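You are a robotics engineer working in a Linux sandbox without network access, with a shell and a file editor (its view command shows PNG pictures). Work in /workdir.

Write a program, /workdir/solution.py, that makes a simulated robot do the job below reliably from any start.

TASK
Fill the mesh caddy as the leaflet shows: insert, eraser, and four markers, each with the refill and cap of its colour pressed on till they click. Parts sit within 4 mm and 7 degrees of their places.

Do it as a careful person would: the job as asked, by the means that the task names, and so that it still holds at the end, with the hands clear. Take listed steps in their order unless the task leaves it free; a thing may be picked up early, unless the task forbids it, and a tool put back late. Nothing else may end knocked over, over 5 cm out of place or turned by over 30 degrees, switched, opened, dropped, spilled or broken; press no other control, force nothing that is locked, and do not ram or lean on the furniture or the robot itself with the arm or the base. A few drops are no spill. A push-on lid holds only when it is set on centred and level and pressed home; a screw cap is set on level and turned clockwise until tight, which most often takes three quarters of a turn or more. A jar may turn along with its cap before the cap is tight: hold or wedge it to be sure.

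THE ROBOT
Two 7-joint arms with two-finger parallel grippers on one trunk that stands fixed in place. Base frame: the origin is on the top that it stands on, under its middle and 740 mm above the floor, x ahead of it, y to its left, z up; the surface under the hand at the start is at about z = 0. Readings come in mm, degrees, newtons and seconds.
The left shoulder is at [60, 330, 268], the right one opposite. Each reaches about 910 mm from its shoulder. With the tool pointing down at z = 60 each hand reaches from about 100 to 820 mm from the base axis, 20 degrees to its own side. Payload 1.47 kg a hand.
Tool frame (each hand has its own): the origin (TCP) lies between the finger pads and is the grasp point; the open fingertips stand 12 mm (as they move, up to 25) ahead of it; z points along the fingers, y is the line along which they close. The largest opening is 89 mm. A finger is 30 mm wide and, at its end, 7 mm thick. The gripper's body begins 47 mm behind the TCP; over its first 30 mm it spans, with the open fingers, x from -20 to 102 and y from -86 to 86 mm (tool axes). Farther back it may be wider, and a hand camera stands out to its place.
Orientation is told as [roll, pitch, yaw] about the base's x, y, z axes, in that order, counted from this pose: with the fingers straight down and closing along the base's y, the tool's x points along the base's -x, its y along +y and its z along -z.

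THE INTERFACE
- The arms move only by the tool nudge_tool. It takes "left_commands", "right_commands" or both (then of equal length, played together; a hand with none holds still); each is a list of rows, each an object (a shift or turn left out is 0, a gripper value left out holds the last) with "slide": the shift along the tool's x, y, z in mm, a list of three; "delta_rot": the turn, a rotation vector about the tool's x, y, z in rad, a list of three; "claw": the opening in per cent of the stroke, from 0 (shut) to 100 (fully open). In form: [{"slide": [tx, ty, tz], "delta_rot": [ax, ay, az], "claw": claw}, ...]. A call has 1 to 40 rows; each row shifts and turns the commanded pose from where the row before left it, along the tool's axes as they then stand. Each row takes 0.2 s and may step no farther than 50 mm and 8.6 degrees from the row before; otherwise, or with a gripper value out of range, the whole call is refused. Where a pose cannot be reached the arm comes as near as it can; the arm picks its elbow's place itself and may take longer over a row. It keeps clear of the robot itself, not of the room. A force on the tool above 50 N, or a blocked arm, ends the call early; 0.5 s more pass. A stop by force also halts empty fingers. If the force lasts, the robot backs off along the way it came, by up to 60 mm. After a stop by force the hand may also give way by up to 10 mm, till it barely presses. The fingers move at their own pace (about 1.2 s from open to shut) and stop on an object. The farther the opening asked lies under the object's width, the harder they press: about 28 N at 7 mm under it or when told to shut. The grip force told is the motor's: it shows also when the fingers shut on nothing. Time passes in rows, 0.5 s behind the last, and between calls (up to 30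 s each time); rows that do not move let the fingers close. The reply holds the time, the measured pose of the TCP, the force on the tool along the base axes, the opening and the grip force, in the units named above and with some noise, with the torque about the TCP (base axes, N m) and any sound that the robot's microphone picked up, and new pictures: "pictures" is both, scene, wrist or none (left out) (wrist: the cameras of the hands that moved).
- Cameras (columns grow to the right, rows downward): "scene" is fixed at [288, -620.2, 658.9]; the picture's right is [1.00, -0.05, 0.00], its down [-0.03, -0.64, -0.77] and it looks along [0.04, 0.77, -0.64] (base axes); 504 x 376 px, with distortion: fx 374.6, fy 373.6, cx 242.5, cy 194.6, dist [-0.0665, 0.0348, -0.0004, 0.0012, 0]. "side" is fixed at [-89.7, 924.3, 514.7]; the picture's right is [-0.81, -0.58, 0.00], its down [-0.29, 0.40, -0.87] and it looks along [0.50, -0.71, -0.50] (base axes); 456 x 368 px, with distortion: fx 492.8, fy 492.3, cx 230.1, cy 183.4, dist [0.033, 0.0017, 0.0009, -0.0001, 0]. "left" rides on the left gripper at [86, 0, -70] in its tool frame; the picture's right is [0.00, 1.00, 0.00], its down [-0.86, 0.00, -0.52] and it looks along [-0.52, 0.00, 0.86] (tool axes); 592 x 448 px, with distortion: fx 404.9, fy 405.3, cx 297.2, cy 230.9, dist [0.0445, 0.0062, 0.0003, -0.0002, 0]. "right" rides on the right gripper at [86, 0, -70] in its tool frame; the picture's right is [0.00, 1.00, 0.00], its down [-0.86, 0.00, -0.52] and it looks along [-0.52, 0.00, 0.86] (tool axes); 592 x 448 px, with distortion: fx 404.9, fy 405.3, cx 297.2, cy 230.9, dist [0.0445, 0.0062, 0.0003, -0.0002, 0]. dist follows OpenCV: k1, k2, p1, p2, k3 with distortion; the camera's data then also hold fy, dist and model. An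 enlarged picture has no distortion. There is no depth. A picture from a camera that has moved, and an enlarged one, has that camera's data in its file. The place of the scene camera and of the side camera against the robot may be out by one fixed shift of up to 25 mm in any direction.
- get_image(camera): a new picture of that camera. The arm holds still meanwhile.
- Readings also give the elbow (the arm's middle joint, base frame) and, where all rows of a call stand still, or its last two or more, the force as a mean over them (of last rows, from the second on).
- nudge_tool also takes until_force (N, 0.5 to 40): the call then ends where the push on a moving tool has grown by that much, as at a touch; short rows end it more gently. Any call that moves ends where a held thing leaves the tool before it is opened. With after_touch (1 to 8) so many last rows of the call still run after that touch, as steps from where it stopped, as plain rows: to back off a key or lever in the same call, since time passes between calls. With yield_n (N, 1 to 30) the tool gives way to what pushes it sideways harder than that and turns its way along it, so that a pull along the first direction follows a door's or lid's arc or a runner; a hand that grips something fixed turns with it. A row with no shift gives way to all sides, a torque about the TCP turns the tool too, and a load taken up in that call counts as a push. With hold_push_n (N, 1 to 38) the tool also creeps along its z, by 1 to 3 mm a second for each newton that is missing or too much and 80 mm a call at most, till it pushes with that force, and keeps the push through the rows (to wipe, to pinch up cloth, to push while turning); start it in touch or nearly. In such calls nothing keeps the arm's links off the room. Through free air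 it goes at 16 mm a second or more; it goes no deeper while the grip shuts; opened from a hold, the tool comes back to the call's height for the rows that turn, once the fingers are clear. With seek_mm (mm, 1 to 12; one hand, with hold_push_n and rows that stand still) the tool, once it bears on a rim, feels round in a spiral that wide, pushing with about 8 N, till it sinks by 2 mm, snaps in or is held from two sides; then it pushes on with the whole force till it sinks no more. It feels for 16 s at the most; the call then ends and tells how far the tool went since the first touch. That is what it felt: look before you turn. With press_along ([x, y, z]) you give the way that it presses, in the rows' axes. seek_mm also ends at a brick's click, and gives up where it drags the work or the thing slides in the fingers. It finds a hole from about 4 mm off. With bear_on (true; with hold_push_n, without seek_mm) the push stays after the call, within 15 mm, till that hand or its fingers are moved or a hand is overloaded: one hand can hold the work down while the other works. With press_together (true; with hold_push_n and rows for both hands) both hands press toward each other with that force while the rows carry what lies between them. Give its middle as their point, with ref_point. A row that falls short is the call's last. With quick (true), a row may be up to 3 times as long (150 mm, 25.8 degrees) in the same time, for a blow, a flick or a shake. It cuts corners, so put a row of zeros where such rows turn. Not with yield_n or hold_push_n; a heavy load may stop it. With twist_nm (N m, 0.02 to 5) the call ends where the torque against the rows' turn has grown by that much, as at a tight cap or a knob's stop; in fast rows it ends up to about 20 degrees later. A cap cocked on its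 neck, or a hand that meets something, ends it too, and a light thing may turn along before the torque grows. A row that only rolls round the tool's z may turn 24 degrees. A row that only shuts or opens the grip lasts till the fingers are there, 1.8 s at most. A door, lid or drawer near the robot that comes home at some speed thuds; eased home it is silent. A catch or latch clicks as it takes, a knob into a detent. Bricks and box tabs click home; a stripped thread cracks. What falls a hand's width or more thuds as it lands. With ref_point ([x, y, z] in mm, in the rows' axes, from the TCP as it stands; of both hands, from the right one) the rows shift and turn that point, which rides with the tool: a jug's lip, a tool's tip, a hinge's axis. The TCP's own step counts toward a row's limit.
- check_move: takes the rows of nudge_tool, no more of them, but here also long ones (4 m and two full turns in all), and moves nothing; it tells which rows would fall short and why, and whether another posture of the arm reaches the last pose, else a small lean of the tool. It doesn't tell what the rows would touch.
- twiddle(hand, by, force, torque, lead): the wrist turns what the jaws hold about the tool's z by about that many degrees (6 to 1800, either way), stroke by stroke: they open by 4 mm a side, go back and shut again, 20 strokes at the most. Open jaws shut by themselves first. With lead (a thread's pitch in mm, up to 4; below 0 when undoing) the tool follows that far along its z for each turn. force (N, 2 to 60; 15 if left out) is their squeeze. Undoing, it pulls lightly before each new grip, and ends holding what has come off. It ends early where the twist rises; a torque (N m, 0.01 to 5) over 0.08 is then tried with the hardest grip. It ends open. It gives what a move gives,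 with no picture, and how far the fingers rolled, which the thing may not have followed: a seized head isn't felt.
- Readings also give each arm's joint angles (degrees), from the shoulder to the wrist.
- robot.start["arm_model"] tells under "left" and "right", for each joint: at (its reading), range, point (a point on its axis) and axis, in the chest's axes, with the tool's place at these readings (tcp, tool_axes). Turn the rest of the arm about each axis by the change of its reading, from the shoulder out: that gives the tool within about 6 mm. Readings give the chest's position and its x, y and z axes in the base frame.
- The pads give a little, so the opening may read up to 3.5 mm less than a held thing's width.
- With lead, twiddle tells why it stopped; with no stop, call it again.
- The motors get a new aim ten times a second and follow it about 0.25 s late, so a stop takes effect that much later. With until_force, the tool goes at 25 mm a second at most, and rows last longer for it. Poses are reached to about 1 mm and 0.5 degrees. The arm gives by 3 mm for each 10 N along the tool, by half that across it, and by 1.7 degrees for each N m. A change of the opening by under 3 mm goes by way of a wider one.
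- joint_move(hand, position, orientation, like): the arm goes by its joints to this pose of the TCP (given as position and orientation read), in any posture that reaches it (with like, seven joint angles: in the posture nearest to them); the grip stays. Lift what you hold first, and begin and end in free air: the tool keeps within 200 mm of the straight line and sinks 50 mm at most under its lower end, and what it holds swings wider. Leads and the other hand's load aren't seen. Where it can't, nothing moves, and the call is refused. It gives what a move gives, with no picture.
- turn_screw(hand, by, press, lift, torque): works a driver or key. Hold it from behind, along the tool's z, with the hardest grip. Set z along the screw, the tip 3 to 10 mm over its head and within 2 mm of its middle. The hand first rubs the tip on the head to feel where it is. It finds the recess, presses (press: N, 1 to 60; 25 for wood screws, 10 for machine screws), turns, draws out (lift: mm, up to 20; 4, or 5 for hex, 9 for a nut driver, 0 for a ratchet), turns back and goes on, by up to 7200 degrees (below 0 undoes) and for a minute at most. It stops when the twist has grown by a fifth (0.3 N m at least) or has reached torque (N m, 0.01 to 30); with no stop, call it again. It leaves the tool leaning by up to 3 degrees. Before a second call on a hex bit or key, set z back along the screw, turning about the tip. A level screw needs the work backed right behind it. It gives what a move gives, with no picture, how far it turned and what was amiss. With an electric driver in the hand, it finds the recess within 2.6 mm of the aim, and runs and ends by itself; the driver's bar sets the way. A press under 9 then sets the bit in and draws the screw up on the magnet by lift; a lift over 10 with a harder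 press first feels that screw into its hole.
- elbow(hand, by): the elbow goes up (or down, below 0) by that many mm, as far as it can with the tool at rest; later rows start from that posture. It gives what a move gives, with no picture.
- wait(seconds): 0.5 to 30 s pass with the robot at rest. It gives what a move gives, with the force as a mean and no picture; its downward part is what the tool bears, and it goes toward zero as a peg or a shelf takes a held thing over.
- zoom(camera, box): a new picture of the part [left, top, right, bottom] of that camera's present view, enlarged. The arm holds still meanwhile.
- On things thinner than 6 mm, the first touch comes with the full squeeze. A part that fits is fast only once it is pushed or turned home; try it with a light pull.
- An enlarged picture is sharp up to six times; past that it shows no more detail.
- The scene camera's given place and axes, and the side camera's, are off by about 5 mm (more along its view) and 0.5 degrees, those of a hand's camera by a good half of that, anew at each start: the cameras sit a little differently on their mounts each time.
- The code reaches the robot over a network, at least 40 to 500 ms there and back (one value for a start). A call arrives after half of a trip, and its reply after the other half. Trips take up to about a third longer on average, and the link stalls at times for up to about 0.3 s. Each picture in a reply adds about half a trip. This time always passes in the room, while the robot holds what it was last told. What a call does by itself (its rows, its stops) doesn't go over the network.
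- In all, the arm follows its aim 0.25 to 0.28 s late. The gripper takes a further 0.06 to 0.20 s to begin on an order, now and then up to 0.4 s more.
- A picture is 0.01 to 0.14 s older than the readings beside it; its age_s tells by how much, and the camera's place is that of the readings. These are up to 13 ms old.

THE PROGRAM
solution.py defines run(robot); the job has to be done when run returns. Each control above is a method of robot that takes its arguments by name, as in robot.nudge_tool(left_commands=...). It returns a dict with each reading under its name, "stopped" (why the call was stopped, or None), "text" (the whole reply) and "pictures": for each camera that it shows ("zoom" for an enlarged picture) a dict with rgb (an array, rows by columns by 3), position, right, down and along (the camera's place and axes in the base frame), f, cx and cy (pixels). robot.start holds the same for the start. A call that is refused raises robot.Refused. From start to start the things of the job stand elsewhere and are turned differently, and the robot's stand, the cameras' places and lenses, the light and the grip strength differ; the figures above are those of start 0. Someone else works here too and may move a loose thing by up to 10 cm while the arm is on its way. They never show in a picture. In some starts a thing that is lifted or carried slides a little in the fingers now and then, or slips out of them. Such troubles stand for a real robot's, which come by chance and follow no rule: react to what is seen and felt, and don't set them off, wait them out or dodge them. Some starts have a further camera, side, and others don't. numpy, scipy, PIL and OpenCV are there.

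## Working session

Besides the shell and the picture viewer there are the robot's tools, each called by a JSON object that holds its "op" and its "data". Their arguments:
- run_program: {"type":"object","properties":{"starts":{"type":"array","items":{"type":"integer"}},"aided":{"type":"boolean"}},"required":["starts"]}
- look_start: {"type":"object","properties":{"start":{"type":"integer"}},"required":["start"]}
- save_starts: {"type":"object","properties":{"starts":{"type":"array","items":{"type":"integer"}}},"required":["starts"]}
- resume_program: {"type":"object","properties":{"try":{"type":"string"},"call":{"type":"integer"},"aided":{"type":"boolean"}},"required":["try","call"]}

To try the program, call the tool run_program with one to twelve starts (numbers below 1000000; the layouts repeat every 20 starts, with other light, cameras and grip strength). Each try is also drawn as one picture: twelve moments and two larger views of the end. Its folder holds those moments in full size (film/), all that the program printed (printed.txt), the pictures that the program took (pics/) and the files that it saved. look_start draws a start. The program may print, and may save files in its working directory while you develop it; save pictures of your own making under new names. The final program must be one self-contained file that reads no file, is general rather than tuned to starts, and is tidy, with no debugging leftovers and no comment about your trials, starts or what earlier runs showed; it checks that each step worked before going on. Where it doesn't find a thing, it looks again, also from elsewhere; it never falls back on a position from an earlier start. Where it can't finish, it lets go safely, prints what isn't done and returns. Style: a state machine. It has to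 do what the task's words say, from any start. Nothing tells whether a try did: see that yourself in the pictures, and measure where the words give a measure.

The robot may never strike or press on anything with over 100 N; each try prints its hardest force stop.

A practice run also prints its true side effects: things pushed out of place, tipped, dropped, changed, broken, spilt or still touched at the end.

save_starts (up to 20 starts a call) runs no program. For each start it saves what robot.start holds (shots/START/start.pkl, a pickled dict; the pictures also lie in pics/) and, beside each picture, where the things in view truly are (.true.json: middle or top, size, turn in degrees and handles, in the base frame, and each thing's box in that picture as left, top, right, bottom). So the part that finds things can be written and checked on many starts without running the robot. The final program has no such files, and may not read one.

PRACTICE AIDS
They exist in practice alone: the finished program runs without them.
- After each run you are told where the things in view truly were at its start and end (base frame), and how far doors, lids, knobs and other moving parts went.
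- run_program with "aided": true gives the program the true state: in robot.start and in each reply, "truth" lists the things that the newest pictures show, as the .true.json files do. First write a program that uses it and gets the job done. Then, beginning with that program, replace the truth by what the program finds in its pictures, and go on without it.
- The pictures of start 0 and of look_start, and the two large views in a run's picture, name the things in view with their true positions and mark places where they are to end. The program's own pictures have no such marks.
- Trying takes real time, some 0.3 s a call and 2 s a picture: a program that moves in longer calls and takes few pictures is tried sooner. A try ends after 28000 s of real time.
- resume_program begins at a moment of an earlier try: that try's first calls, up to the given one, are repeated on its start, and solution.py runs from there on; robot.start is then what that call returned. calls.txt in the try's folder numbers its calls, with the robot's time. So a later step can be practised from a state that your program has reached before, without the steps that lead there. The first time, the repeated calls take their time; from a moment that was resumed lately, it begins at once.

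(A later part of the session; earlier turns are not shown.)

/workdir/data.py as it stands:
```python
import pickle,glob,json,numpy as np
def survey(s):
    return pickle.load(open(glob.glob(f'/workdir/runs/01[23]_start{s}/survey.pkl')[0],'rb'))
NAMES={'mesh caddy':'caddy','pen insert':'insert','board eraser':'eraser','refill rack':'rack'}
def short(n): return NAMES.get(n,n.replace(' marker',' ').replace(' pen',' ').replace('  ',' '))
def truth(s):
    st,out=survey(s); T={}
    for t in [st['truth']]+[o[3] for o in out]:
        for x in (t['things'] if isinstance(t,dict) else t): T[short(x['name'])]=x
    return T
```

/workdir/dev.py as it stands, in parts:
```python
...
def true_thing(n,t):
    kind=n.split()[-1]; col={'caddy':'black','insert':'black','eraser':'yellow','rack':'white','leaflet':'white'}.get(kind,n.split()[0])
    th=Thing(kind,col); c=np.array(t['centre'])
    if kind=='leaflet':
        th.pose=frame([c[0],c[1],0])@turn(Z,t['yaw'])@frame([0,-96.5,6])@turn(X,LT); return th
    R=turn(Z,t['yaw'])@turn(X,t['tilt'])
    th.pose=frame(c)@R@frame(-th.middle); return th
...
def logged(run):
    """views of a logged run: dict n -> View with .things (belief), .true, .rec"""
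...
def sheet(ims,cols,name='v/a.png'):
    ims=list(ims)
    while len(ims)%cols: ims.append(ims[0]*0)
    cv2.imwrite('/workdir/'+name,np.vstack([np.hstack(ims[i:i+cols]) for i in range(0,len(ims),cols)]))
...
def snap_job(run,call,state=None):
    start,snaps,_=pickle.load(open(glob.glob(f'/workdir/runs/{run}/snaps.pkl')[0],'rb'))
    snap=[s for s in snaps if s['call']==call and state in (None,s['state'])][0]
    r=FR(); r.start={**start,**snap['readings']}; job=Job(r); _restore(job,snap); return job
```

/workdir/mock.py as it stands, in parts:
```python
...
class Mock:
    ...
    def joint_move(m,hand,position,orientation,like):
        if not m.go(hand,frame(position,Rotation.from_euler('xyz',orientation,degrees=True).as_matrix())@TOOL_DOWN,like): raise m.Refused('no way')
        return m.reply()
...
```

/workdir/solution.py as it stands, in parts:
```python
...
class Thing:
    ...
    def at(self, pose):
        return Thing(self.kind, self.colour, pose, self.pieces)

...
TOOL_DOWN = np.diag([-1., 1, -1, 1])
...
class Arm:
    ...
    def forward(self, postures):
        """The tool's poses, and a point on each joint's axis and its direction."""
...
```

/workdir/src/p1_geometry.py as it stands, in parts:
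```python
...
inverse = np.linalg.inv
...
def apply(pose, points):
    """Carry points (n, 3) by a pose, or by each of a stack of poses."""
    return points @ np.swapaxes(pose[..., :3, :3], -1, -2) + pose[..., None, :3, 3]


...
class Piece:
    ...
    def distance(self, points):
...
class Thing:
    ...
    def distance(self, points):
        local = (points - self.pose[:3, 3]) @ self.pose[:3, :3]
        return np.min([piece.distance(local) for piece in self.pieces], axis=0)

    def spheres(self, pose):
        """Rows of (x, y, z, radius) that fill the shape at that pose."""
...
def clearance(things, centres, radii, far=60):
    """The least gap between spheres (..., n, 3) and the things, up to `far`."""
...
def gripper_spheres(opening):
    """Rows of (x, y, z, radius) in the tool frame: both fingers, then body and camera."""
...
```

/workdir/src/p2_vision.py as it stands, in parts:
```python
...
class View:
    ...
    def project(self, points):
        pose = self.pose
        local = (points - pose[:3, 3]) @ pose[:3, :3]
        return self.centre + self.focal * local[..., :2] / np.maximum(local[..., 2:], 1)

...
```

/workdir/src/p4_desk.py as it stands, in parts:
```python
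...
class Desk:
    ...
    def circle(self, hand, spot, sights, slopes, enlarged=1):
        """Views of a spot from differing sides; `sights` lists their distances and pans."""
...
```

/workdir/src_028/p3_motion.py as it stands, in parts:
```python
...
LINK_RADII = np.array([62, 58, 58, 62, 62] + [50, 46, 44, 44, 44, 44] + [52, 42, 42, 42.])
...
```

View /workdir/v/a.png

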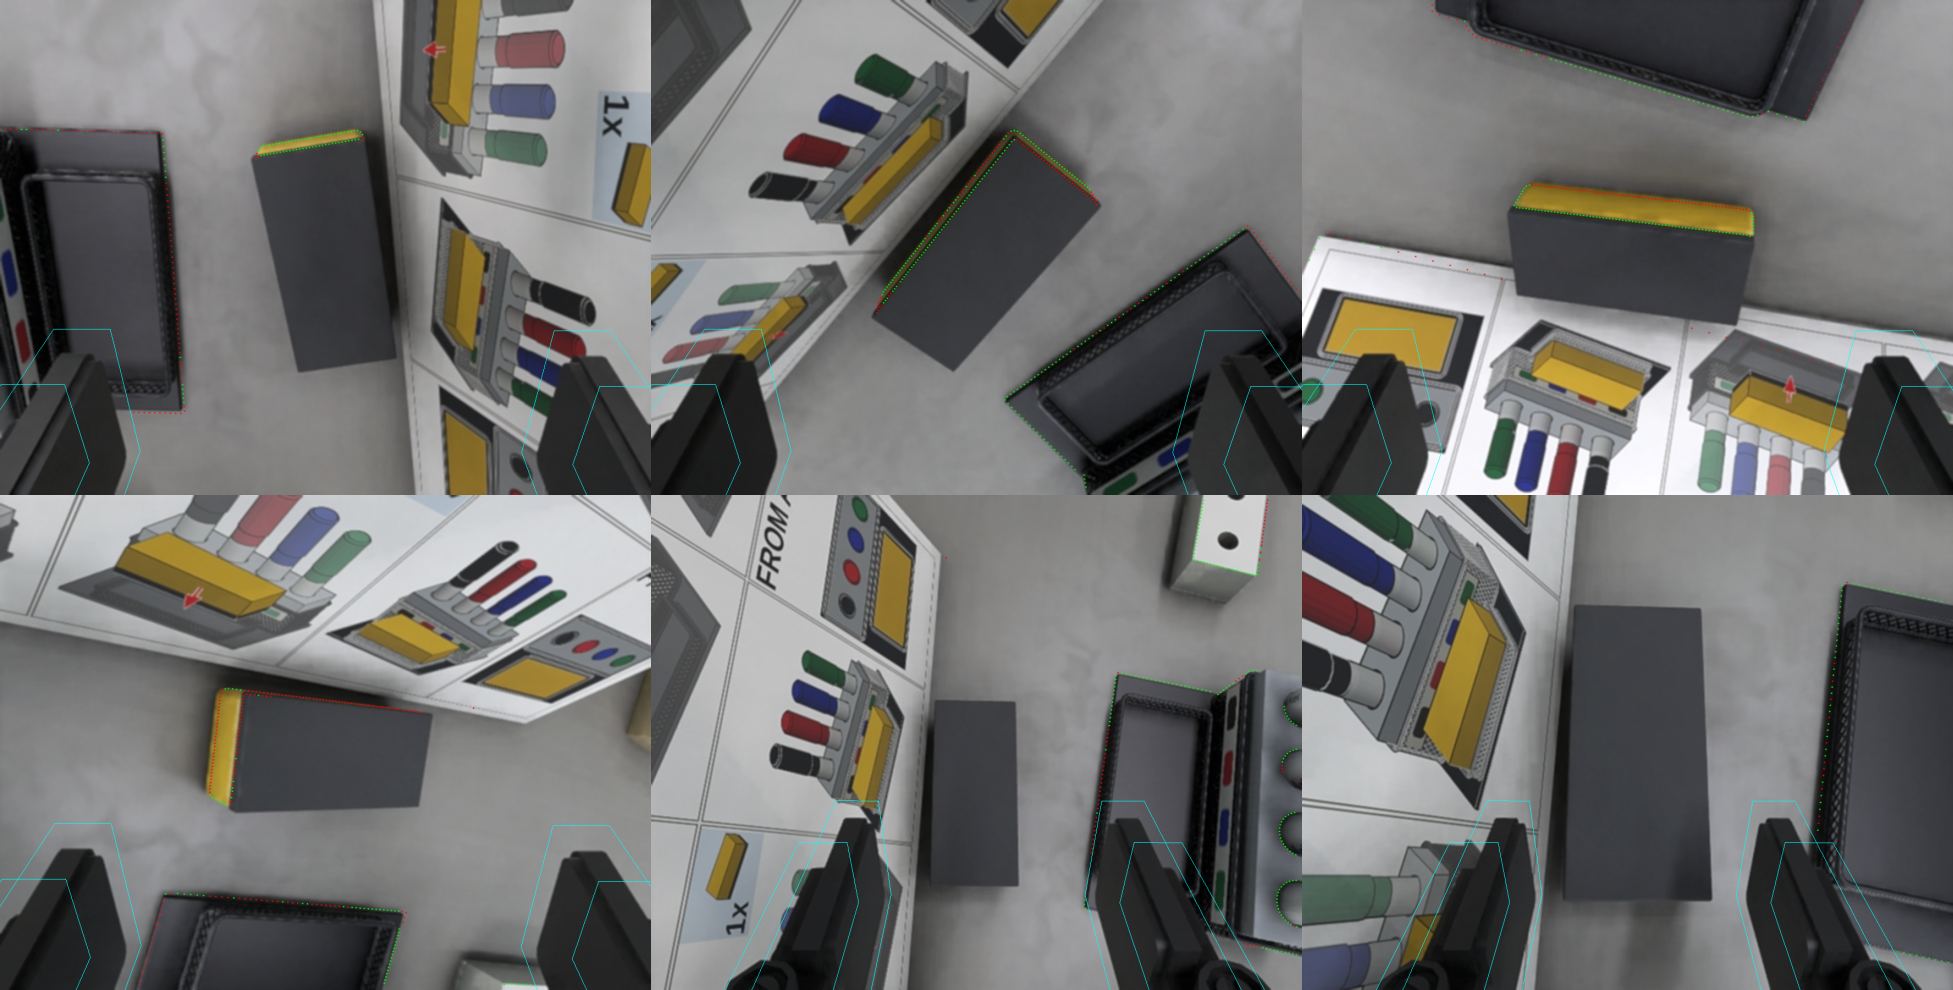

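```bash
cd /workdir; cat > t28.py <<'E'
from dev import *
for path in sorted(glob.glob('runs/02[4579]_*/views.pkl')):
    R=pickle.load(open(path,'rb'))
    tr=[r['truth']['leaflet'] for r in R if 'leaflet' in r['truth']]
    be=[r['things']['leaflet'] for r in R if 'leaflet' in r['things']]
    if not tr or not be: print(path,'none',len(tr),len(be)); continue
    T=true_thing('leaflet',tr[0]); E=inverse(T.pose)@be[-1]
    c=apply(E,np.array([[-210,0,0],[210,0,0],[-210,300,0],[210,300,0.]]))
    print(path.split('/')[1],'normal err',np.round(c[:,2]),'along',np.round(E[:2,3]),end=' | ' if len(path)%2 else '\n')
E
OMP_NUM_THREADS=1 python3 t28.py
```

```text
024_start1 normal err [1. 2. 1. 2.] along [ 1. -1.] | 024_start20 normal err [2. 6. 2. 6.] along [-4. -2.]
024_start21 normal err [ 1. -2.  1. -2.] along [-3.  0.]
024_start22 normal err [5. 7. 5. 7.] along [111.  -3.]
024_start23 normal err [1. 4. 1. 4.] along [-2. -1.]
024_start24 normal err [4. 3. 4. 3.] along [-2. -2.]
024_start25 normal err [0. 5. 0. 5.] along [ 1. -1.]
024_start26 normal err [5. 1. 5. 1.] along [ 2. -2.]
024_start27 normal err [ 1. -0.  1. -0.] along [ 2. -0.]
024_start28 normal err [3. 3. 3. 3.] along [-1. -2.]
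024_start29 normal err [3. 2. 3. 2.] along [-3. -2.]
024_start31 normal err [ 1. -1.  1. -1.] along [5. 0.]
025_start1 normal err [1. 2. 1. 2.] along [ 1. -1.] | 025_start30 normal err [ 1. -0.  1. -0.] along [ 3. -0.]
025_start32 normal err [-1. -3. -1. -3.] along [-1.  1.]
025_start33 normal err [ 2. -0.  2. -0.] along [ 2. -0.]
025_start34 normal err [-1. -3. -1. -3.] along [4. 1.]
025_start35 normal err [-1.  1. -1.  1.] along [ 3. -0.]
025_start36 normal err [ 2. -3.  2. -2.] along [-1.  0.]
025_start37 normal err [-1. -5. -1. -5.] along [1. 2.]
025_start38 normal err [-2.  1. -2.  1.] along [-1.  0.]
025_start39 normal err [-0. -2. -0. -2.] along [-1.  1.]
025_start41 normal err [ 1. -1.  1. -1.] along [ 2. -0.]
025_start5 normal err [-3. -3. -3. -3.] along [-1.  2.] | 027_start100 normal err [2. 5. 2. 5.] along [ 6. -2.] | 027_start101 normal err [ 3. -0.  3. -0.] along [-4. -1.] | 027_start103 normal err [-6. -2. -6. -2.] along [-2.  2.] | 027_start104 normal err [ 0. -3.  0. -3.] along [4. 1.] | 027_start105 normal err [2. 4. 2. 4.] along [-3. -2.] | 027_start107 normal err [2. 0. 2. 0.] along [ 5. -1.] | 027_start108 normal err [4. 5. 4. 5.] along [-4. -3.] | 027_start109 normal err [-1. -0. -1. -0.] along [-4.  0.] | 027_start112 normal err [ 1. -1.  1. -1.] along [-3. -0.] | 027_start114 normal err [-1. -1. -1. -1.] along [0. 0.] | 027_start117 normal err [2. 1. 2. 1.] along [ 0. -1.] | 027_start119 normal err [-3. -2. -3. -2.] along [-1.  1.] | 029_start200 normal err [1. 3. 1. 3.] along [ 0. -1.] | 029_start201 normal err [ 1. -2.  1. -2.] along [-5.  0.] | 029_start203 normal err [4. 7. 4. 7.] along [-0. -3.] | 029_start204 normal err [-2. -2. -2. -2.] along [-1.  1.] | 029_start205 normal err [-0.  1. -0.  1.] along [-3. -0.] | 029_start207 normal err [3.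 3. 3. 3.] along [ 2. -2.] | 029_start208 normal err [2. 3. 2. 3.] along [ 1. -1.] | 029_start209 normal err [0. 1. 0. 1.] along [ 2. -1.] | 029_start212 normal err [-0. -7. -0. -7.] along [4. 2.] | 029_start214 normal err [-0.  1. -0.  1.] along [ 0. -0.] | 029_start217 normal err [3. 1. 3. 1.] along [-1. -1.] | 029_start219 normal err [-1. -2. -1. -2.] along [1. 1.] | 
```

```bash
cd /workdir; cat > t28.py <<'E'
from dev import *
V=logged('029_start203')
tr=[(n,v.rec['truth']['leaflet']) for n,v in V.items() if 'leaflet' in v.rec['truth']]
print(tr[0],tr[-1])
ims=[]
for n in (322,324,326):
    v=V[n]; im=np.clip(v.rgb[...,::-1]*140,0,255).astype(np.uint8).copy()
    for L,c in ((v.things['leaflet'],(0,0,255)),(true_thing('leaflet',tr[-1][1]),(0,255,0))):
        p=v.project(apply(L.pose,np.array([[x,0,0.] for x in range(-210,211,5)])))
        for q in p: cv2.circle(im,tuple(q.astype(int)),1,c,-1)
    p=v.project(np.array([[520,41,16.],[520,41,0]])); cv2.line(im,tuple(p[0].astype(int)),tuple(p[1].astype(int)),(255,0,0),2)
    ims.append(im[:448])
print(np.round(apply(L.pose,np.array([[x,0,0.] for x in (-210,0,210)]))))
sheet(ims,3)
E
OMP_NUM_THREADS=1 python3 t28.py
```

```text
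(2, {'name': 'leaflet', 'centre': [647.0, 27.0, 133.0], 'size': [420.0, 193.0, 265.0], 'yaw': -89.0, 'tilt': 0, 'foot_top_z': [0.0, 265.0]}) (378, {'name': 'leaflet', 'centre': [623.0, 32.0, 133.0], 'size': [420.0, 193.0, 265.0], 'yaw': -83.0, 'tilt': 0, 'foot_top_z': [0.0, 265.0]})
[[ 502.  229.    6.]
 [ 527.   20.    6.]
 [ 553. -188.    6.]]
```

View /workdir/v/a.png

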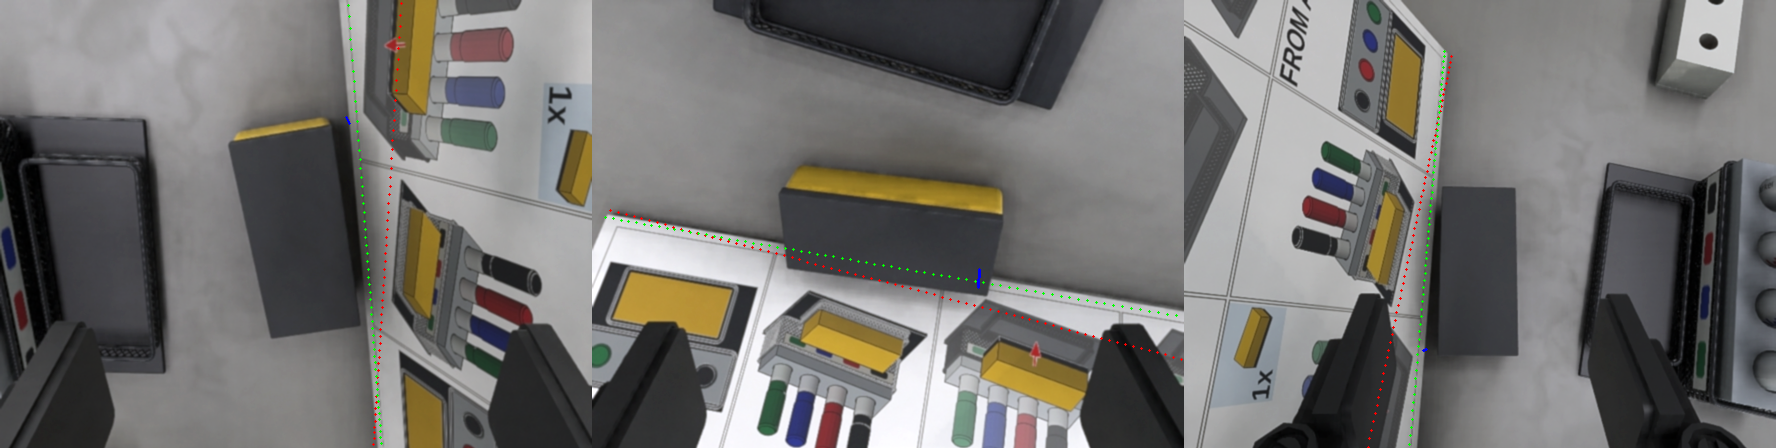

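```bash
cd /workdir; cat > t28.py <<'E'
import pickle,glob
for path in sorted(glob.glob('runs/02[0-9]_*/views.pkl')):
    R=pickle.load(open(path,'rb')); last={}
    for r in R:
        for n,t in r['truth'].items():
            if n in ('leaflet','rack') or 'box' in n:
                k=(t['centre'],t['yaw'])
                if n in last and (max(abs(a-b) for a,b in zip(k[0],last[n][0][0]))>2 or abs(k[1]-last[n][0][1])>2): print(path.split('/')[1],n,'calls',last[n][1],r['call'],last[n][0],'->',k)
                last[n]=k,r['call']
E
python3 t28.py; awk '/^#/{n=substr($1,2)+0} n>=1130 && n<=1200' runs/029_start203/log.txt | grep -v "review moved\|settle" | cut -c1-170
```

```text
029_start203 leaflet calls 171 290 ([647.0, 27.0, 133.0], -89.0) -> ([618.0, 33.0, 133.0], -83.0)
029_start207 index card box calls 204 398 ([635.0, -440.0, 45.0], -95.0) -> ([640.0, -441.0, 45.0], -95.0)
#1131 t=2161.3 r=2094 press black refill right w=15.7 F=[0.2,-0.7,0.6] over=1.3 misses=0
    #1133 nudge_tool t=2163.2 stopped=None heard=snap
#1134 t=2164.3 r=2097 centre black refill right w=15.7 F=[0.3,0.1,-0.5]
#1135 t=2165.2 r=2098 release black refill right w=15.7 F=[0.2,0.3,-0.5] over=2.4 misses=0
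#1137 t=2169.0 r=2100 inspect black refill right w=26.6 F=[-0.7,-0.4,0.9]
    v242 refine black refill [0.98,0.38] [317.6,-91.3,80.1] ERR[-0.4,0.7,0.1] tilt 0.2/0
#1141 t=2173.5 r=2102 choose black refill right w=26.6 F=[-0.2,-0.6,0.6]
#1141 t=2173.5 r=2107 approach red refill right w=26.6 F=[-0.2,-0.6,0.6]
    v244 refine red refill [0.97,0.88] [141.3,-305.4,7.3] ERR[-0.7,0.6,-0.7] tilt 88.3/88
#1148 t=2190.0 r=2115 grip red refill right w=26.6 F=[-0.4,0.2,0.2]
#1154 t=2199.5 r=2119 lift red refill right w=11.8 F=[-1.2,0.2,0.2] lean=-89
#1157 t=2206.6 r=2125 put_down red refill right w=11.8 F=[0.3,0.6,-0.3]
#1172 t=2238.6 r=2145 choose red refill right w=26.6 F=[0.1,0.6,0.1]
#1172 t=2238.6 r=2148 approach red refill left w=88.9 F=[0.4,0.0,-0.3]
    #1174 ODD joint_move 1.3s from [31.0,23.0,-25.0,81.0,-103.0,-3.0,51.0] like [-29.0,10.0,-15.0,89.0,-53.0,42.0,49.0] got [28.0,21.0,-23.0,83.0,-97.0,-2.0,49.0]
    #1174 joint_move t=2244.9 stopped=stopped (right hand): the force on the tool passed its limit at 52 N (the readings are from after the stop); t heard=None
  TROUBLE the right arm was stopped on its way
#1174 t=2244.9 r=2151 recover red refill left w=88.9 F=[0.2,-0.1,-0.2]
#1175 t=2247.4 r=2152 choose red refill left w=26.8 F=[0.4,0.0,0.7]
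#1175 t=2247.4 r=2155 approach red refill left w=26.8 F=[0.4,0.0,0.7]
    #1176 ODD joint_move 4.1s from [28.0,21.0,-23.0,83.0,-97.0,-1.0,49.0] like [-15.0,10.0,-16.0,90.0,-71.0,22.0,47.0] got [26.0,19.0,-22.0,84.0,-100.0,0.0,56.0]
    #1176 joint_move t=2251.5 stopped=stopped (right hand): the force on the tool passed its limit at 50 N (the readings are from after the stop); t heard=None
  TROUBLE the right arm was stopped on its way
#1176 t=2251.5 r=2157 recover red refill left w=26.8 F=[-0.8,0.4,0.9]
#1176 t=2251.5 r=2157 choose red refill left w=26.8 F=[-0.8,0.4,0.9]
#1176 t=2251.5 r=2160 approach red refill left w=26.8 F=[-0.8,0.4,0.9]
    #1177 ODD joint_move 4.2s from [26.0,19.0,-22.0,84.0,-100.0,0.0,56.0] like [-5.0,10.0,-13.0,91.0,-67.0,7.0,55.0] got [18.0,15.0,-19.0,88.0,-87.0,-1.0,54.0]
    #1177 joint_move t=2255.7 stopped=stopped (right hand): the force on the tool passed its limit at 50 N (the readings are from after the stop); t heard=None
  TROUBLE the right arm was stopped on its way
#1177 t=2255.7 r=2162 recover red refill left w=26.8 F=[-0.2,0.6,0.5]
#1177 t=2255.7 r=2162 choose red refill left w=26.8 F=[-0.2,0.6,0.5]
#1177 t=2255.7 r=2164 approach red refill left w=26.8 F=[-0.2,0.6,0.5]
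    #1178 ODD joint_move 4.1s from [18.0,15.0,-19.0,88.0,-87.0,-1.0,54.0] like [-27.0,-0.0,-9.0,95.0,-46.0,36.0,50.0] got [17.0,13.0,-19.0,89.0,-86.0,2.0,56.0]
    #1178 joint_move t=2259.8 stopped=stopped (right hand): the force on the tool passed its limit at 50 N (the readings are from after the stop); t heard=None
  TROUBLE the right arm was stopped on its way
#1178 t=2259.8 r=2166 recover red refill left w=26.8 F=[0.7,-0.1,-0.8]
#1178 t=2259.8 r=2166 choose red refill left w=26.8 F=[0.7,-0.1,-0.8]
#1178 t=2259.8 r=2170 approach red refill left w=26.8 F=[0.7,-0.1,-0.8]
    #1179 ODD joint_move 4.2s from [17.0,13.0,-19.0,89.0,-86.0,2.0,56.0] like [-12.0,5.0,-14.0,97.0,-57.0,24.0,57.0] got [15.0,12.0,-20.0,90.0,-80.0,5.0,56.0]
    #1179 joint_move t=2264.0 stopped=stopped (right hand): the force on the tool passed its limit at 50 N (the readings are from after the stop); t heard=None
  TROUBLE the right arm was stopped on its way
#1179 t=2264.0 r=2171 recover red refill left w=26.8 F=[-0.1,0.3,0.2]
#1179 t=2264.0 r=2171 choose red refill left w=26.8 F=[-0.1,0.3,0.2]
#1179 t=2264.0 r=2174 approach red refill left w=26.8 F=[-0.1,0.3,0.2]
    #1180 ODD joint_move 4.6s from [15.0,12.0,-20.0,90.0,-80.0,5.0,56.0] like [-21.0,8.0,-15.0,99.0,-50.0,32.0,49.0] got [-20.0,8.0,-16.0,99.0,-50.0,32.0,50.0]
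    #1181 ODD joint_move 1.6s from [-20.0,8.0,-16.0,99.0,-50.0,32.0,50.0] like [-56.0,1.0,-9.0,105.0,-24.0,57.0,48.0] got [-35.0,0.0,-30.0,106.0,-24.0,57.0,48.0]
    v246 refine red refill [0.95,1.00] [260.4,184.3,9.4] ERR[0.4,-0.7,1.4] tilt 88.3/88
#1191 t=2287.6 r=2187 grip red refill left w=26.8 F=[0.1,-0.4,0.4]
#1195 t=2294.7 r=2190 lift red refill left w=15.9 F=[1.1,-0.3,0.7] lean=-40
#1197 t=2298.5 r=2193 carry red refill left w=15.9 F=[0.0,0.1,-0.5]
    v247 hold 0.21 change [-0.0,-0.0,-0.0] before ERR[2.2,-0.9,0.3] tilt 0.1/0 after ERR[2.2,-0.7,0.3] tilt 0.1/0
    v247 refine red barrel [0.95,0.33] [321.2,-56.6,51.6] ERR[1.2,-0.6,-0.4] tilt 0.0/0
    v248 hold 0.10 change [-0.0,-0.0,-0.0] before ERR[2.4,-1.2,0.4] tilt 0.1/0 after ERR[2.3,-1.1,0.4] tilt 0.1/0
    v248 refine red barrel [0.97,0.63] [320.8,-56.7,51.6] ERR[0.8,-0.7,-0.4] tilt 0.0/0
```

```bash
cd /workdir; awk '/^#/{n=substr($1,2)+0} n>=130 && n<=295' runs/029_start203/log.txt | grep -v "review moved\|settle" | cut -c1-190; echo; awk '/^#/{n=substr($1,2)+0} n>=200 && n<=400' runs/029_start207/log.txt | grep -v "review moved\|settle\|refine\|hold" | cut -c1-150 | head -70
```

```text
#145 t=249.5 r=392 choose insert right w=88.3 F=[0.3,0.1,0.2]
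#145 t=249.5 r=392 examine insert right w=88.3 F=[0.3,0.1,0.2]
    #146 ODD joint_move 19.2s from [-59.0,-50.0,0.0,149.0,25.0,56.0,-73.0] like [-90.0,-10.0,0.0,110.0,0.0,80.0,-65.0] got [-87.0,-10.0,-3.0,110.0,-0.0,80.0,-65.0]
    #148 ODD joint_move 2.4s from [-50.0,-7.0,-2.0,119.0,3.0,77.0,-67.0] like [-13.0,-2.0,-0.0,122.0,6.0,68.0,-68.0] got [-29.0,-2.0,16.0,122.0,7.0,68.0,-69.0]
    find_fallen insert views=4 q=0.79 ('[478.0,-97.0,23.0]', 'ERR[-0.8,0.9,0.4] yaw -0.3 tilt 90')
    v39 located insert stray=True [478.0,-97.0,23.0] up=[0.0,-1.0,0.01] ERR[-0.8,0.9,0.4] yaw -0.3 tilt 90
#163 t=297.5 r=432 choose insert right w=88.3 F=[-0.1,0.2,-0.8]
#163 t=297.5 r=441 approach insert right w=88.3 F=[-0.1,0.2,-0.8]
    #164 ODD joint_move 14.1s from [57.0,12.0,0.0,114.0,-45.0,68.0,54.0] like [34.0,10.0,0.0,108.0,1.0,62.0,133.0] got [38.0,10.0,-5.0,108.0,2.0,62.0,132.0]
#171 t=321.1 r=459 grip insert right w=62.3 F=[-0.2,0.9,-1.2]
#180 t=334.0 r=465 lift insert right w=52.0 F=[0.2,0.5,-0.2] lean=107
#182 t=337.9 r=468 put_down insert right w=52.0 F=[-0.1,0.1,0.0]
    #188 nudge_tool t=354.5 stopped=stopped in row 23 (right hand): the force on the tool changed by as much as was asked; the commanded pose now  heard=None
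#191 t=359.6 r=483 choose insert right w=62.6 F=[0.3,0.7,0.0]
#191 t=359.6 r=483 examine insert right w=62.6 F=[0.3,0.7,0.0]
    find_fallen insert views=4 q=0.85 ('[419.0,-460.0,75.0]', 'ERR[0.3,1.2,-0.1] yaw -8.5 tilt 90')
    v45 located insert stray=True [419.0,-460.0,75.0] up=[-1.0,0.0,0.0] ERR[0.3,1.2,-0.1] yaw -8.5 tilt 90
#206 t=385.2 r=507 choose insert right w=88.8 F=[0.2,0.2,0.0]
#206 t=385.2 r=511 approach insert right w=88.8 F=[0.2,0.2,0.0]
    #207 ODD joint_move 10.4s from [-67.0,-4.0,-10.0,148.0,60.0,83.0,-132.0] like [-13.0,25.0,0.0,76.0,-10.0,124.0,-14.0] got [-13.0,25.0,0.0,76.0,-10.0,124.0,-14.0]
#214 t=405.2 r=523 grip insert right w=56.1 F=[0.0,-0.4,0.3]
#218 t=412.8 r=527 lift insert right w=46.0 F=[-0.1,-0.2,0.2] lean=45
#220 t=416.6 r=529 put_down insert right w=46.0 F=[0.3,0.0,-0.1]
    #229 nudge_tool t=436.1 stopped=stopped in row 23 (right hand): the force on the tool changed by as much as was asked; the commanded pose now  heard=None
#232 t=442.1 r=548 choose insert right w=56.5 F=[-0.6,0.9,0.3]
#232 t=442.1 r=548 examine insert right w=56.5 F=[-0.6,0.9,0.3]
    find_fallen insert views=4 q=0.96 ('[415.0,456.0,26.0]', 'ERR[0.1,0.9,0.3] yaw 0.3 tilt 0')
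    v51 located insert stray=False [415.0,456.0,26.0] up=[0.0,0.0,1.0] ERR[0.2,1.0,0.0] yaw 0.2 tilt 0
#249 t=467.3 r=569 choose insert right w=88.6 F=[0.5,0.0,-0.4]
#249 t=467.3 r=570 calibrate insert left w=88.8 F=[-0.2,-1.0,-0.2]
    #250 ODD joint_move 7.9s from [59.0,51.0,5.0,58.0,20.0,49.0,-130.0] like [21.0,21.0,0.0,62.0,9.0,36.0,-130.0] got [22.0,21.0,-0.0,61.0,11.0,36.0,-131.0]
    v57 gone ['insert']
    mount left [-3.07,-1.94,-2.22,0.3,-0.07,-0.06] ERR[0.6,0.0,0.0] yaw 0.3 tilt 0
#284 t=527.7 r=604 choose insert left w=88.8 F=[0.7,-0.2,-0.4]
#284 t=527.7 r=605 measure insert left w=88.8 F=[0.7,-0.2,-0.4]
    v60 refine caddy [0.83,1.00] [351.8,-38.9,22.7] ERR[0.8,0.1,0.7] yaw -0.4 tilt 0
#293 t=544.5 r=617 approach insert left w=88.8 F=[-0.9,0.1,0.4]
    v62 refine insert [0.99,1.00] [415.8,455.1,26.0] ERR[0.8,0.1,0.0] yaw 0.1 tilt 0

#204 t=357.2 r=501 grip insert right w=55.8 F=[-0.3,0.3,-0.2]
#208 t=363.8 r=504 lift insert right w=46.1 F=[0.1,-0.8,-0.4] lean=70
#210 t=367.5 r=507 put_down insert right w=46.1 F=[0.1,-0.4,-1.3]
#219 t=389.1 r=523 choose insert right w=56.4 F=[-1.2,0.0,0.9]
#219 t=389.1 r=523 examine insert right w=56.4 F=[-1.2,0.0,0.9]
    find_fallen insert views=4 q=0.96 ('[240.0,-460.0,26.0]', 'ERR[0.2,0.1,-0.1] yaw -0.1 tilt 0')
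    v51 located insert stray=False [240.0,-460.0,26.0] up=[-0.0,-0.0,1.0] ERR[-0.1,0.2,0.0] yaw -0.1 tilt 0
#235 t=409.7 r=559 choose insert right w=88.6 F=[0.0,-0.9,-0.6]
#235 t=409.7 r=561 measure insert right w=88.6 F=[0.0,-0.9,-0.6]
    #236 ODD joint_move 9.0s from [-108.0,-9.0,-7.0,150.0,36.0,96.0,-130.0] like [-56.0,-10.0,-4.0,145.0,31.0,82.0,-129.0] got [-56.0,-10.0,-4.0,144.0
#246 t=434.1 r=575 approach insert right w=88.6 F=[-0.4,0.8,0.4]
#254 t=447.0 r=582 grip insert right w=56.0 F=[0.0,0.2,0.3]
#260 t=455.8 r=586 lift insert right w=45.9 F=[0.5,-0.6,0.0] lean=-15
#262 t=459.4 r=589 carry insert right w=45.9 F=[-0.2,-0.2,-1.0]
#270 t=470.3 r=601 align insert right w=45.9 F=[0.4,-0.5,-0.4] lean=-15
#274 t=473.4 r=604 lower insert right w=45.9 F=[0.0,-0.6,-0.7] over=45.8 misses=0
#276 t=482.9 r=611 release insert right w=45.9 F=[-1.1,-1.4,0.0] over=2.9 misses=0
#278 t=487.0 r=613 inspect insert right w=56.4 F=[0.3,0.3,0.3]
#281 t=489.8 r=616 choose insert right w=56.4 F=[0.2,-0.1,-1.0]
#281 t=489.8 r=620 calibrate black barrel right w=56.4 F=[0.2,-0.1,-1.0]
    #283 ODD joint_move 2.4s from [8.0,6.0,5.0,121.0,4.0,82.0,1.0] like [-39.0,2.0,2.0,119.0,3.0,83.0,2.0] got [-17.0,2.0,-20.0,119.0,4.0,83.0,2.0]
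    mount left [0.04,-1.59,-7.22,-0.18,-0.26,0.21] ERR[-0.3,0.1,-0.0] yaw -0.1 tilt 0
#316 t=539.0 r=650 choose black barrel right w=56.4 F=[0.0,-0.4,0.7]
#316 t=539.0 r=654 approach black barrel left w=89.0 F=[-0.4,-0.2,-0.5]
    #317 ODD joint_move 5.9s from [39.0,44.0,4.0,72.0,16.0,123.0,-138.0] like [-25.0,14.0,35.0,116.0,7.0,100.0,-162.0] got [-24.0,14.0,34.0,117.0,8.0,
#324 t=555.2 r=662 grip black barrel left w=30.2 F=[-0.1,-0.1,0.0]
#333 t=566.7 r=668 lift black barrel left w=20.4 F=[0.1,-0.4,-0.5] lean=-40
#335 t=570.7 r=671 carry black barrel left w=20.4 F=[-0.1,0.7,-0.6]
    DROP black barrel f=0.80 at [261.0,29.0,184.0]
  TROUBLE injected drop
#338 t=577.3 r=676 recover black barrel left w=0.0 F=[0.2,0.2,-0.2]
#338 t=577.3 r=676 choose black barrel left w=0.0 F=[0.2,0.2,-0.2]
#338 t=577.3 r=676 revisit black barrel left w=0.0 F=[0.2,0.2,-0.2]
  TROUBLE the black barrel is not in the insert
#345 t=587.3 r=684 recover black barrel left w=88.4 F=[-0.4,0.2,-0.9]
#345 t=587.3 r=684 survey black barrel left w=88.4 F=[-0.4,0.2,-0.9]
    search 6 unknown ['black barrel']
    #367 ODD joint_move 6.9s from [70.0,-49.0,2.0,143.0,-19.0,79.0,74.0] like [73.0,-65.0,0.0,149.0,-11.0,92.0,72.0] got [70.0,-65.0,2.0,149.0,-10.0,9
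    search 10 unknown ['black barrel']
    #382 ODD joint_move 10.1s from [-71.0,-61.0,-2.0,149.0,14.0,91.0,-71.0] like [34.0,2.0,0.0,92.0,6.0,94.0,-146.0] got [26.0,2.0,8.0,92.0,5.0,94.0,-
    search 16 unknown ['black barrel']
    find_fallen black barrel views=16 q=0.36 ('[423.0,-174.0,35.0]', 'ERR[162.1,-198.5,-69.0] tilt 103.8/0')
  TROUBLE the black barrel is nowhere to be seen
```

```bash
cd /workdir; cat > t29.py <<'E'
from dev import *
run='029_start203'
start,snaps,moves=pickle.load(open(f'runs/{run}/snaps.pkl','rb'))
job=snap_job(run,220,'put_down'); L=job.desk.leaflet
for n,k,b,a in moves:
    if a and 171<=n<=290:
        s=k['hand']; h=job.desk.hands[s=='right']; q=np.linspace(b[s+'_joint angles'],a[s+'_joint angles'],30)
        tools,links=h.arm.links(q); sp=h.spheres() if 220<n<229 else gripper_spheres(a[s+'_width'])
        g=clearance([L],apply(tools,sp[:,:3]),sp[:,3],200).min(); gl=clearance([L],links,LINK_RADII,200).min()
        if min(g,gl)<110: print(n,s,round(a['clock']-b['clock'],1),np.round(b[s+'_position']),np.round(a[s+'_position']),np.round(q[0]),np.round(q[-1]),'gap',round(g),round(gl))
R=pickle.load(open(f'runs/{run}/views.pkl','rb'))
print([(r['n'],r['call'],r['truth'].get('leaflet',{}).get('centre')) for r in R if 160<r['call']<300])
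E
OMP_NUM_THREADS=1 python3 t29.py 2>&1 | grep -v Warn; grep -i "leaflet\|side effect\|moved\|someone" runs/029_start203/printed.txt | head; sed -n 215,232p runs/029_start203/calls.txt | cut -c1-200
```

```text
183 right 3.7 [489. -41. 204.] [ 420. -489.  284.] [ 33.  11.   1. 108.   1.  62. 132.] [-52.  31.  -1.  97.  52. 129.  38.] gap 66 113
223 right 2.3 [679. -50. 511.] [368. 406. 202.] [ 19.  19.  23.  67. -54.  67.  48.] [ 50.  51.  33.  69. -71.  39.  66.] gap 46 200
250 right 7.9 [381. 378. 186.] [740. -47. 595.] [  59.   51.    5.   58.   20.   49. -130.] [  22.   21.   -0.   61.   11.   36. -131.] gap 99 200
285 left 5.5 [405. 517. 172.] [353. -50. 202.] [ -49.   13.   -1.  118.   36.   87. -138.] [  42.   10.    3.  110.   16.   70. -111.] gap 72 123
[(39, 162, [647.0, 27.0, 133.0]), (40, 168, [647.0, 27.0, 133.0]), (41, 171, [647.0, 27.0, 133.0]), (42, 195, None), (43, 198, None), (44, 201, None), (45, 206, None), (46, 211, None), (47, 214, None), (48, 237, None), (49, 241, None), (50, 244, None), (51, 248, None), (52, 255, None), (53, 260, None), (54, 266, None), (55, 270, None), (56, 275, None), (57, 283, None), (58, 287, None), (59, 290, [618.0, 33.0, 133.0]), (60, 293, [618.0, 33.0, 133.0]), (61, 298, None)]
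215 407.9 s nudge_tool
216 409.0 s nudge_tool
217 410.8 s nudge_tool
218 412.8 s nudge_tool
219 414.7 s nudge_tool
220 416.6 s nudge_tool
221 418.4 s joint_move
222 419.9 s joint_move
223 422.2 s joint_move
224 422.4 s check_move
225 427.3 s nudge_tool
226 428.4 s nudge_tool
227 429.5 s nudge_tool
228 430.6 s nudge_tool
229 436.1 s nudge_tool
230 438.2 s nudge_tool
231 440.1 s nudge_tool
232 442.1 s nudge_tool
```

```bash
cd /workdir; cp solution.py v/dev_029.py; python3 - <<'E'
import pickle
start,snaps,moves=pickle.load(open('runs/029_start203/snaps.pkl','rb'))
k=[k for n,k,b,a in moves if n==223 and a][0]
open('solution.py','w').write(f'''
def run(robot):
    def tell():
        r = robot.get_image(camera='scene')
        print([(t['name'], t['centre'], t['yaw']) for t in r.get('truth') or [] if t['name'] in ('leaflet', 'pen insert')])
    tell()
    r = robot.joint_move(**{k!r})
    print(r['right_position'], r['stopped'], r.get('heard'))
    tell()
''')
E
cat solution.py
```

```text
def run(robot):
    def tell():
        r = robot.get_image(camera='scene')
        print([(t['name'], t['centre'], t['yaw']) for t in r.get('truth') or [] if t['name'] in ('leaflet', 'pen insert')])
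    tell()
    r = robot.joint_move(**{'hand': 'right', 'position': [366.5767747591065, 406.5767747591064, 201.0024505388585], 'orientation': [0.0, 44.69770416045171, -135.0], 'like': [48.827255087687405, 51.06739311138799, 35.0, 68.99664175435235, -72.71328873955179, 39.61476175105684, 66.62259561202933]})
    print(r['right_position'], r['stopped'], r.get('heard'))
    tell()
```

{"op": "resume_program", "data": {"try": "029_start203", "call": 222, "aided": true}}

```text
start 203: the program ran to its end; ended at 423 s after 3 calls; force stops 0; side effects: marker insert is still touched; picture: runs/030_start203/film.png
truly, at the start (base frame, mm): mesh caddy middle [351.0, -39.0, 22.0], turned 89.0 degrees; pen insert middle [492.0, -247.0, 26.0], turned -91.0 degrees; board eraser middle [468.0, 170.0, 16.0], turned 68.0 degrees; black marker barrel middle [352.0, 218.0, 10.0], turned 83.0 degrees; red marker barrel middle [320.0, 345.0, 10.0], turned 81.0 degrees; blue marker barrel middle [268.0, 95.0, 10.0], turned 113.0 degrees; green marker barrel middle [222.0, 212.0, 10.0], turned 68.0 degrees; black refill middle [348.0, -300.0, 51.0], turned -95.0 degrees; black pen cap middle [171.0, -387.0, 23.0], turned -178.0 degrees; red refill middle [355.0, -216.0, 51.0], turned -95.0 degrees; red pen cap middle [183.0, 4.0, 23.0], turned 138.0 degrees; blue refill middle [345.0, -342.0, 51.0], turned -95.0 degrees; blue pen cap middle [220.0, -280.0, 23.0], turned -97.0 degrees; green refill middle [352.0, -258.0, 51.0], turned -95.0 degrees; green pen cap middle [248.0, -106.0, 23.0], turned -172.0 degrees; leaflet middle [647.0, 27.0, 133.0], turned -89.0 degrees
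truly, at the end (base frame, mm): mesh caddy middle [351.0, -39.0, 22.0], turned 89.0 degrees; pen insert middle [415.0, 452.0, 150.0], turned 45.0 degrees; board eraser middle [468.0, 170.0, 16.0], turned 68.0 degrees; black marker barrel middle [352.0, 218.0, 10.0], turned 83.0 degrees; red marker barrel middle [320.0, 345.0, 10.0], turned 81.0 degrees; blue marker barrel middle [268.0, 95.0, 10.0], turned 113.0 degrees; green marker barrel middle [222.0, 212.0, 10.0], turned 68.0 degrees; black refill middle [348.0, -300.0, 51.0], turned -95.0 degrees; black pen cap middle [171.0, -387.0, 23.0], turned -178.0 degrees; red refill middle [355.0, -216.0, 51.0], turned -95.0 degrees; red pen cap middle [183.0, 4.0, 23.0], turned 138.0 degrees; blue refill middle [345.0, -342.0, 51.0], turned -95.0 degrees; blue pen cap middle [220.0, -280.0, 23.0], turned -97.0 degrees; green refill middle [352.0, -258.0, 51.0], turned -95.0 degrees; green pen cap middle [248.0, -106.0, 23.0], turned -172.0 degrees; board magnet box middle [635.0, 420.0, 30.0], turned -83.0 degrees
[('pen insert', [727.0, -70.0, 446.0], -18.0), ('leaflet', [647.0, 27.0, 133.0], -89.0)]
[368.1, 405.9, 201.6] None None
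[('pen insert', [415.0, 452.0, 150.0], 45.0)]
```

View /workdir/runs/030_start203/film.png

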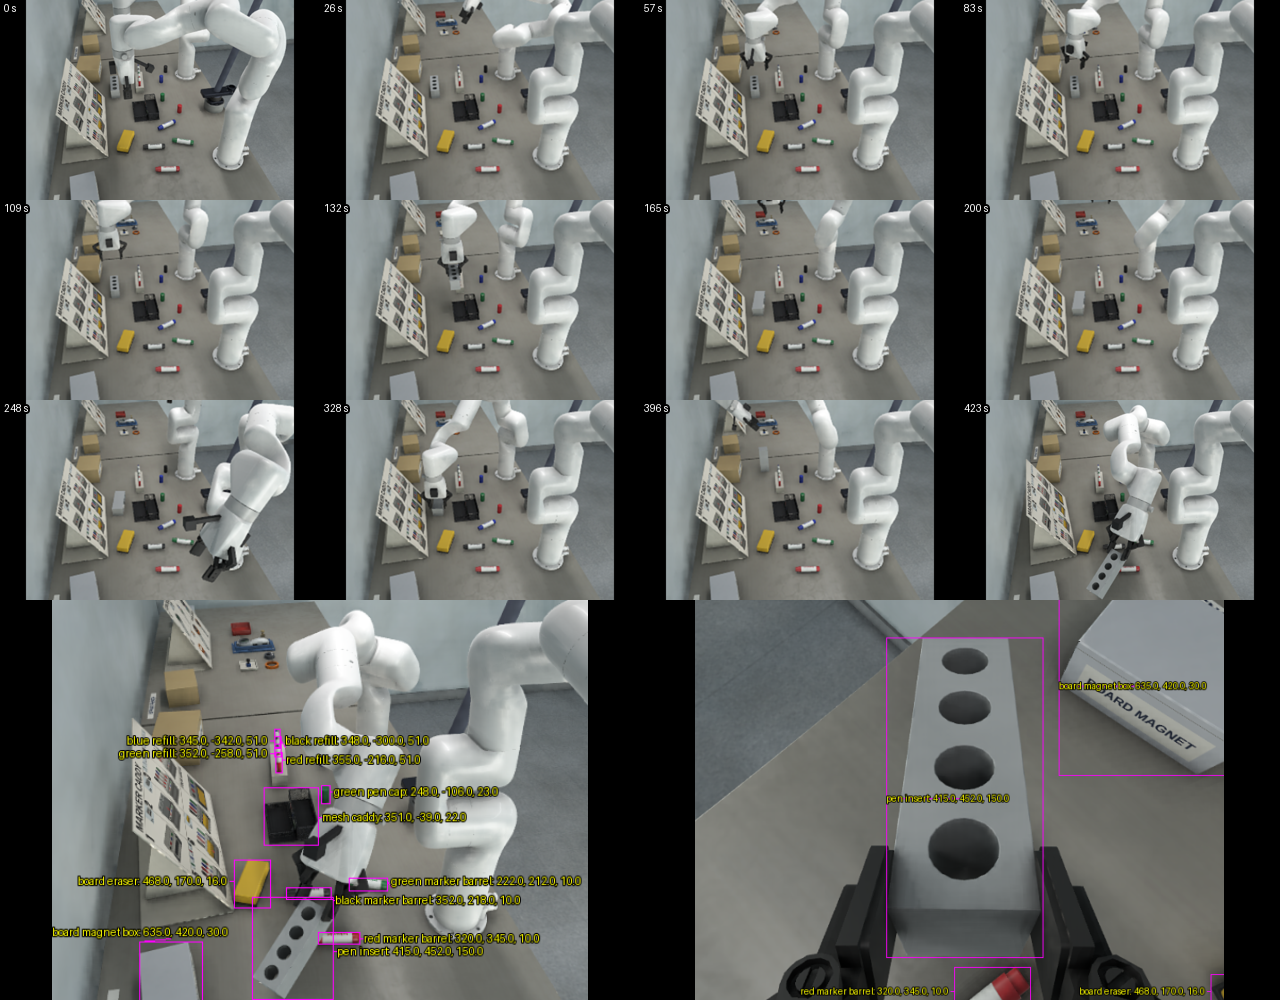

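```bash
cd /workdir; ls runs/030_start203/film; cat > t29.py <<'E'
from dev import *
f=sorted(glob.glob('runs/030_start203/film/*.png'))
a=[cv2.imread(x)[60:400,40:400] for x in (f[-2],f[-1])]
cv2.imwrite('v/a.png',cv2.resize(np.hstack(a),None,fx=1.6,fy=1.6))
run='029_start203'
start,snaps,moves=pickle.load(open(f'runs/{run}/snaps.pkl','rb'))
job=snap_job(run,220,'put_down'); L=job.desk.leaflet; h=job.hand; sp=h.spheres()
print(np.round(apply(L.pose,np.array([[-210,300,0],[210,300,0.]]))))
for n,k,b,a in moves:
    if a and n==223:
        q=np.linspace(b['right_joint angles'],a['right_joint angles'],11)
        tools,links=h.arm.links(q)
        for t in tools:
            P=apply(t,sp[:,:3]); g=L.distance(P)-sp[:,3]; print(np.round(t[:3,3]),np.round(P[g.argmin()]),round(g.min()))
E
OMP_NUM_THREADS=1 python3 t29.py 2>&1 | grep -v Warn
```

```text
00_0s.png
01_26s.png
02_57s.png
03_83s.png
04_109s.png
05_132s.png
06_165s.png
07_200s.png
08_248s.png
09_328s.png
10_396s.png
11_423s.png
[[ 692.  237.  266.]
 [ 696. -183.  266.]]
[679. -49. 511.] [695. -47. 470.] 194
[674.   5. 484.] [690.   9. 442.] 167
[664.  59. 455.] [679.  64. 413.] 138
[647. 112. 425.] [679. 123. 385.] 110
[624. 164. 394.] [690. 188. 358.] 82
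[595. 213. 362.] [679. 238. 329.] 54
[560. 260. 330.] [663. 289. 299.] 58
[519. 304. 298.] [603. 332. 263.] 112
[473. 343. 266.] [538. 369. 228.] 165
[422. 377. 234.] [469. 397. 194.] 215
[368. 406. 202.] [387. 337. 237.] 260
```

View /workdir/v/a.png

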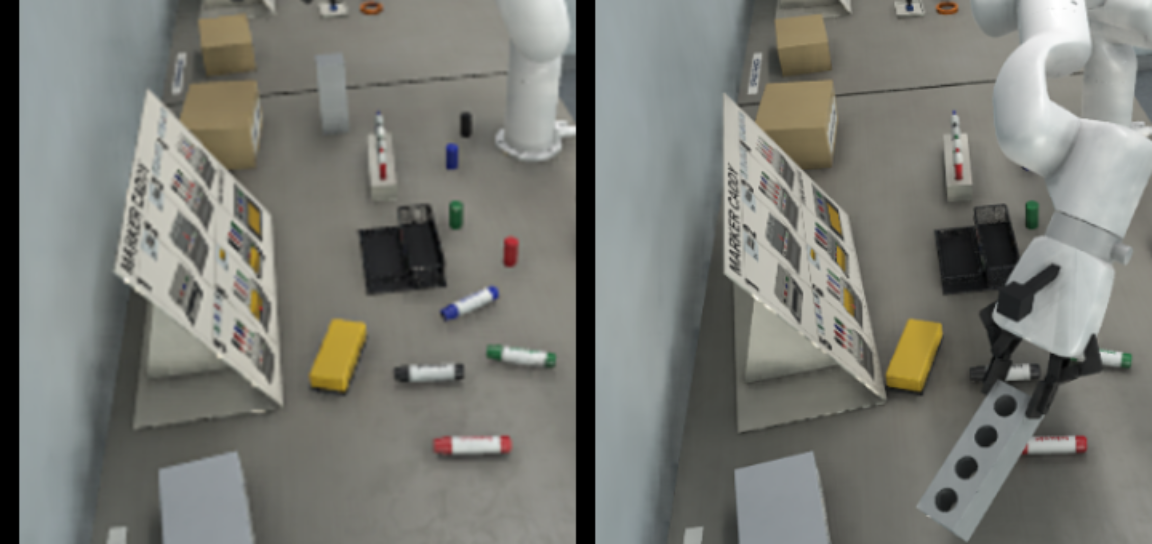

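```bash
cd /workdir; cat > t29.py <<'E'
from dev import *
run='029_start203'
start,snaps,moves=pickle.load(open(f'runs/{run}/snaps.pkl','rb'))
job=snap_job(run,220,'put_down'); h=job.hand
n,k,b,a=[m for m in moves if m[0]==223 and m[3]][0]
qs=np.linspace(b['right_joint angles'],a['right_joint angles'],9)[1:]
ks=[dict(hand='right',position=t[:3,3].tolist(),orientation=Rotation.from_matrix((t@TOOL_DOWN)[:3,:3]).as_euler('xyz',degrees=True).tolist(),like=q.tolist()) for t,q in zip(h.arm.forward(qs)[0],qs)]
print([np.round(h.load.at(t@h.hold).centre).tolist() for t in h.arm.forward(qs)[0]])
open('solution.py','w').write(f'''
def run(robot):
    def tell():
        for c in ('scene', 'right'):
            r = robot.get_image(camera=c)
            print(c, [(t['name'][:4], t['centre'], t['yaw']) for t in r.get('truth') or [] if t['name'] in ('leaflet', 'pen insert')], end=' ')
        print()
    for k in {ks!r}:
        r = robot.joint_move(**k)
        print(r['clock'], r['right_position'], r['stopped'], r.get('heard'), end=' ')
        tell()
''')
E
OMP_NUM_THREADS=1 python3 t29.py 2>&1 | grep -v Warn
```

```text
[[750.0, 15.0, 461.0], [734.0, 91.0, 424.0], [706.0, 165.0, 384.0], [669.0, 237.0, 344.0], [620.0, 303.0, 303.0], [562.0, 363.0, 260.0], [496.0, 416.0, 218.0], [421.0, 460.0, 176.0]]
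```

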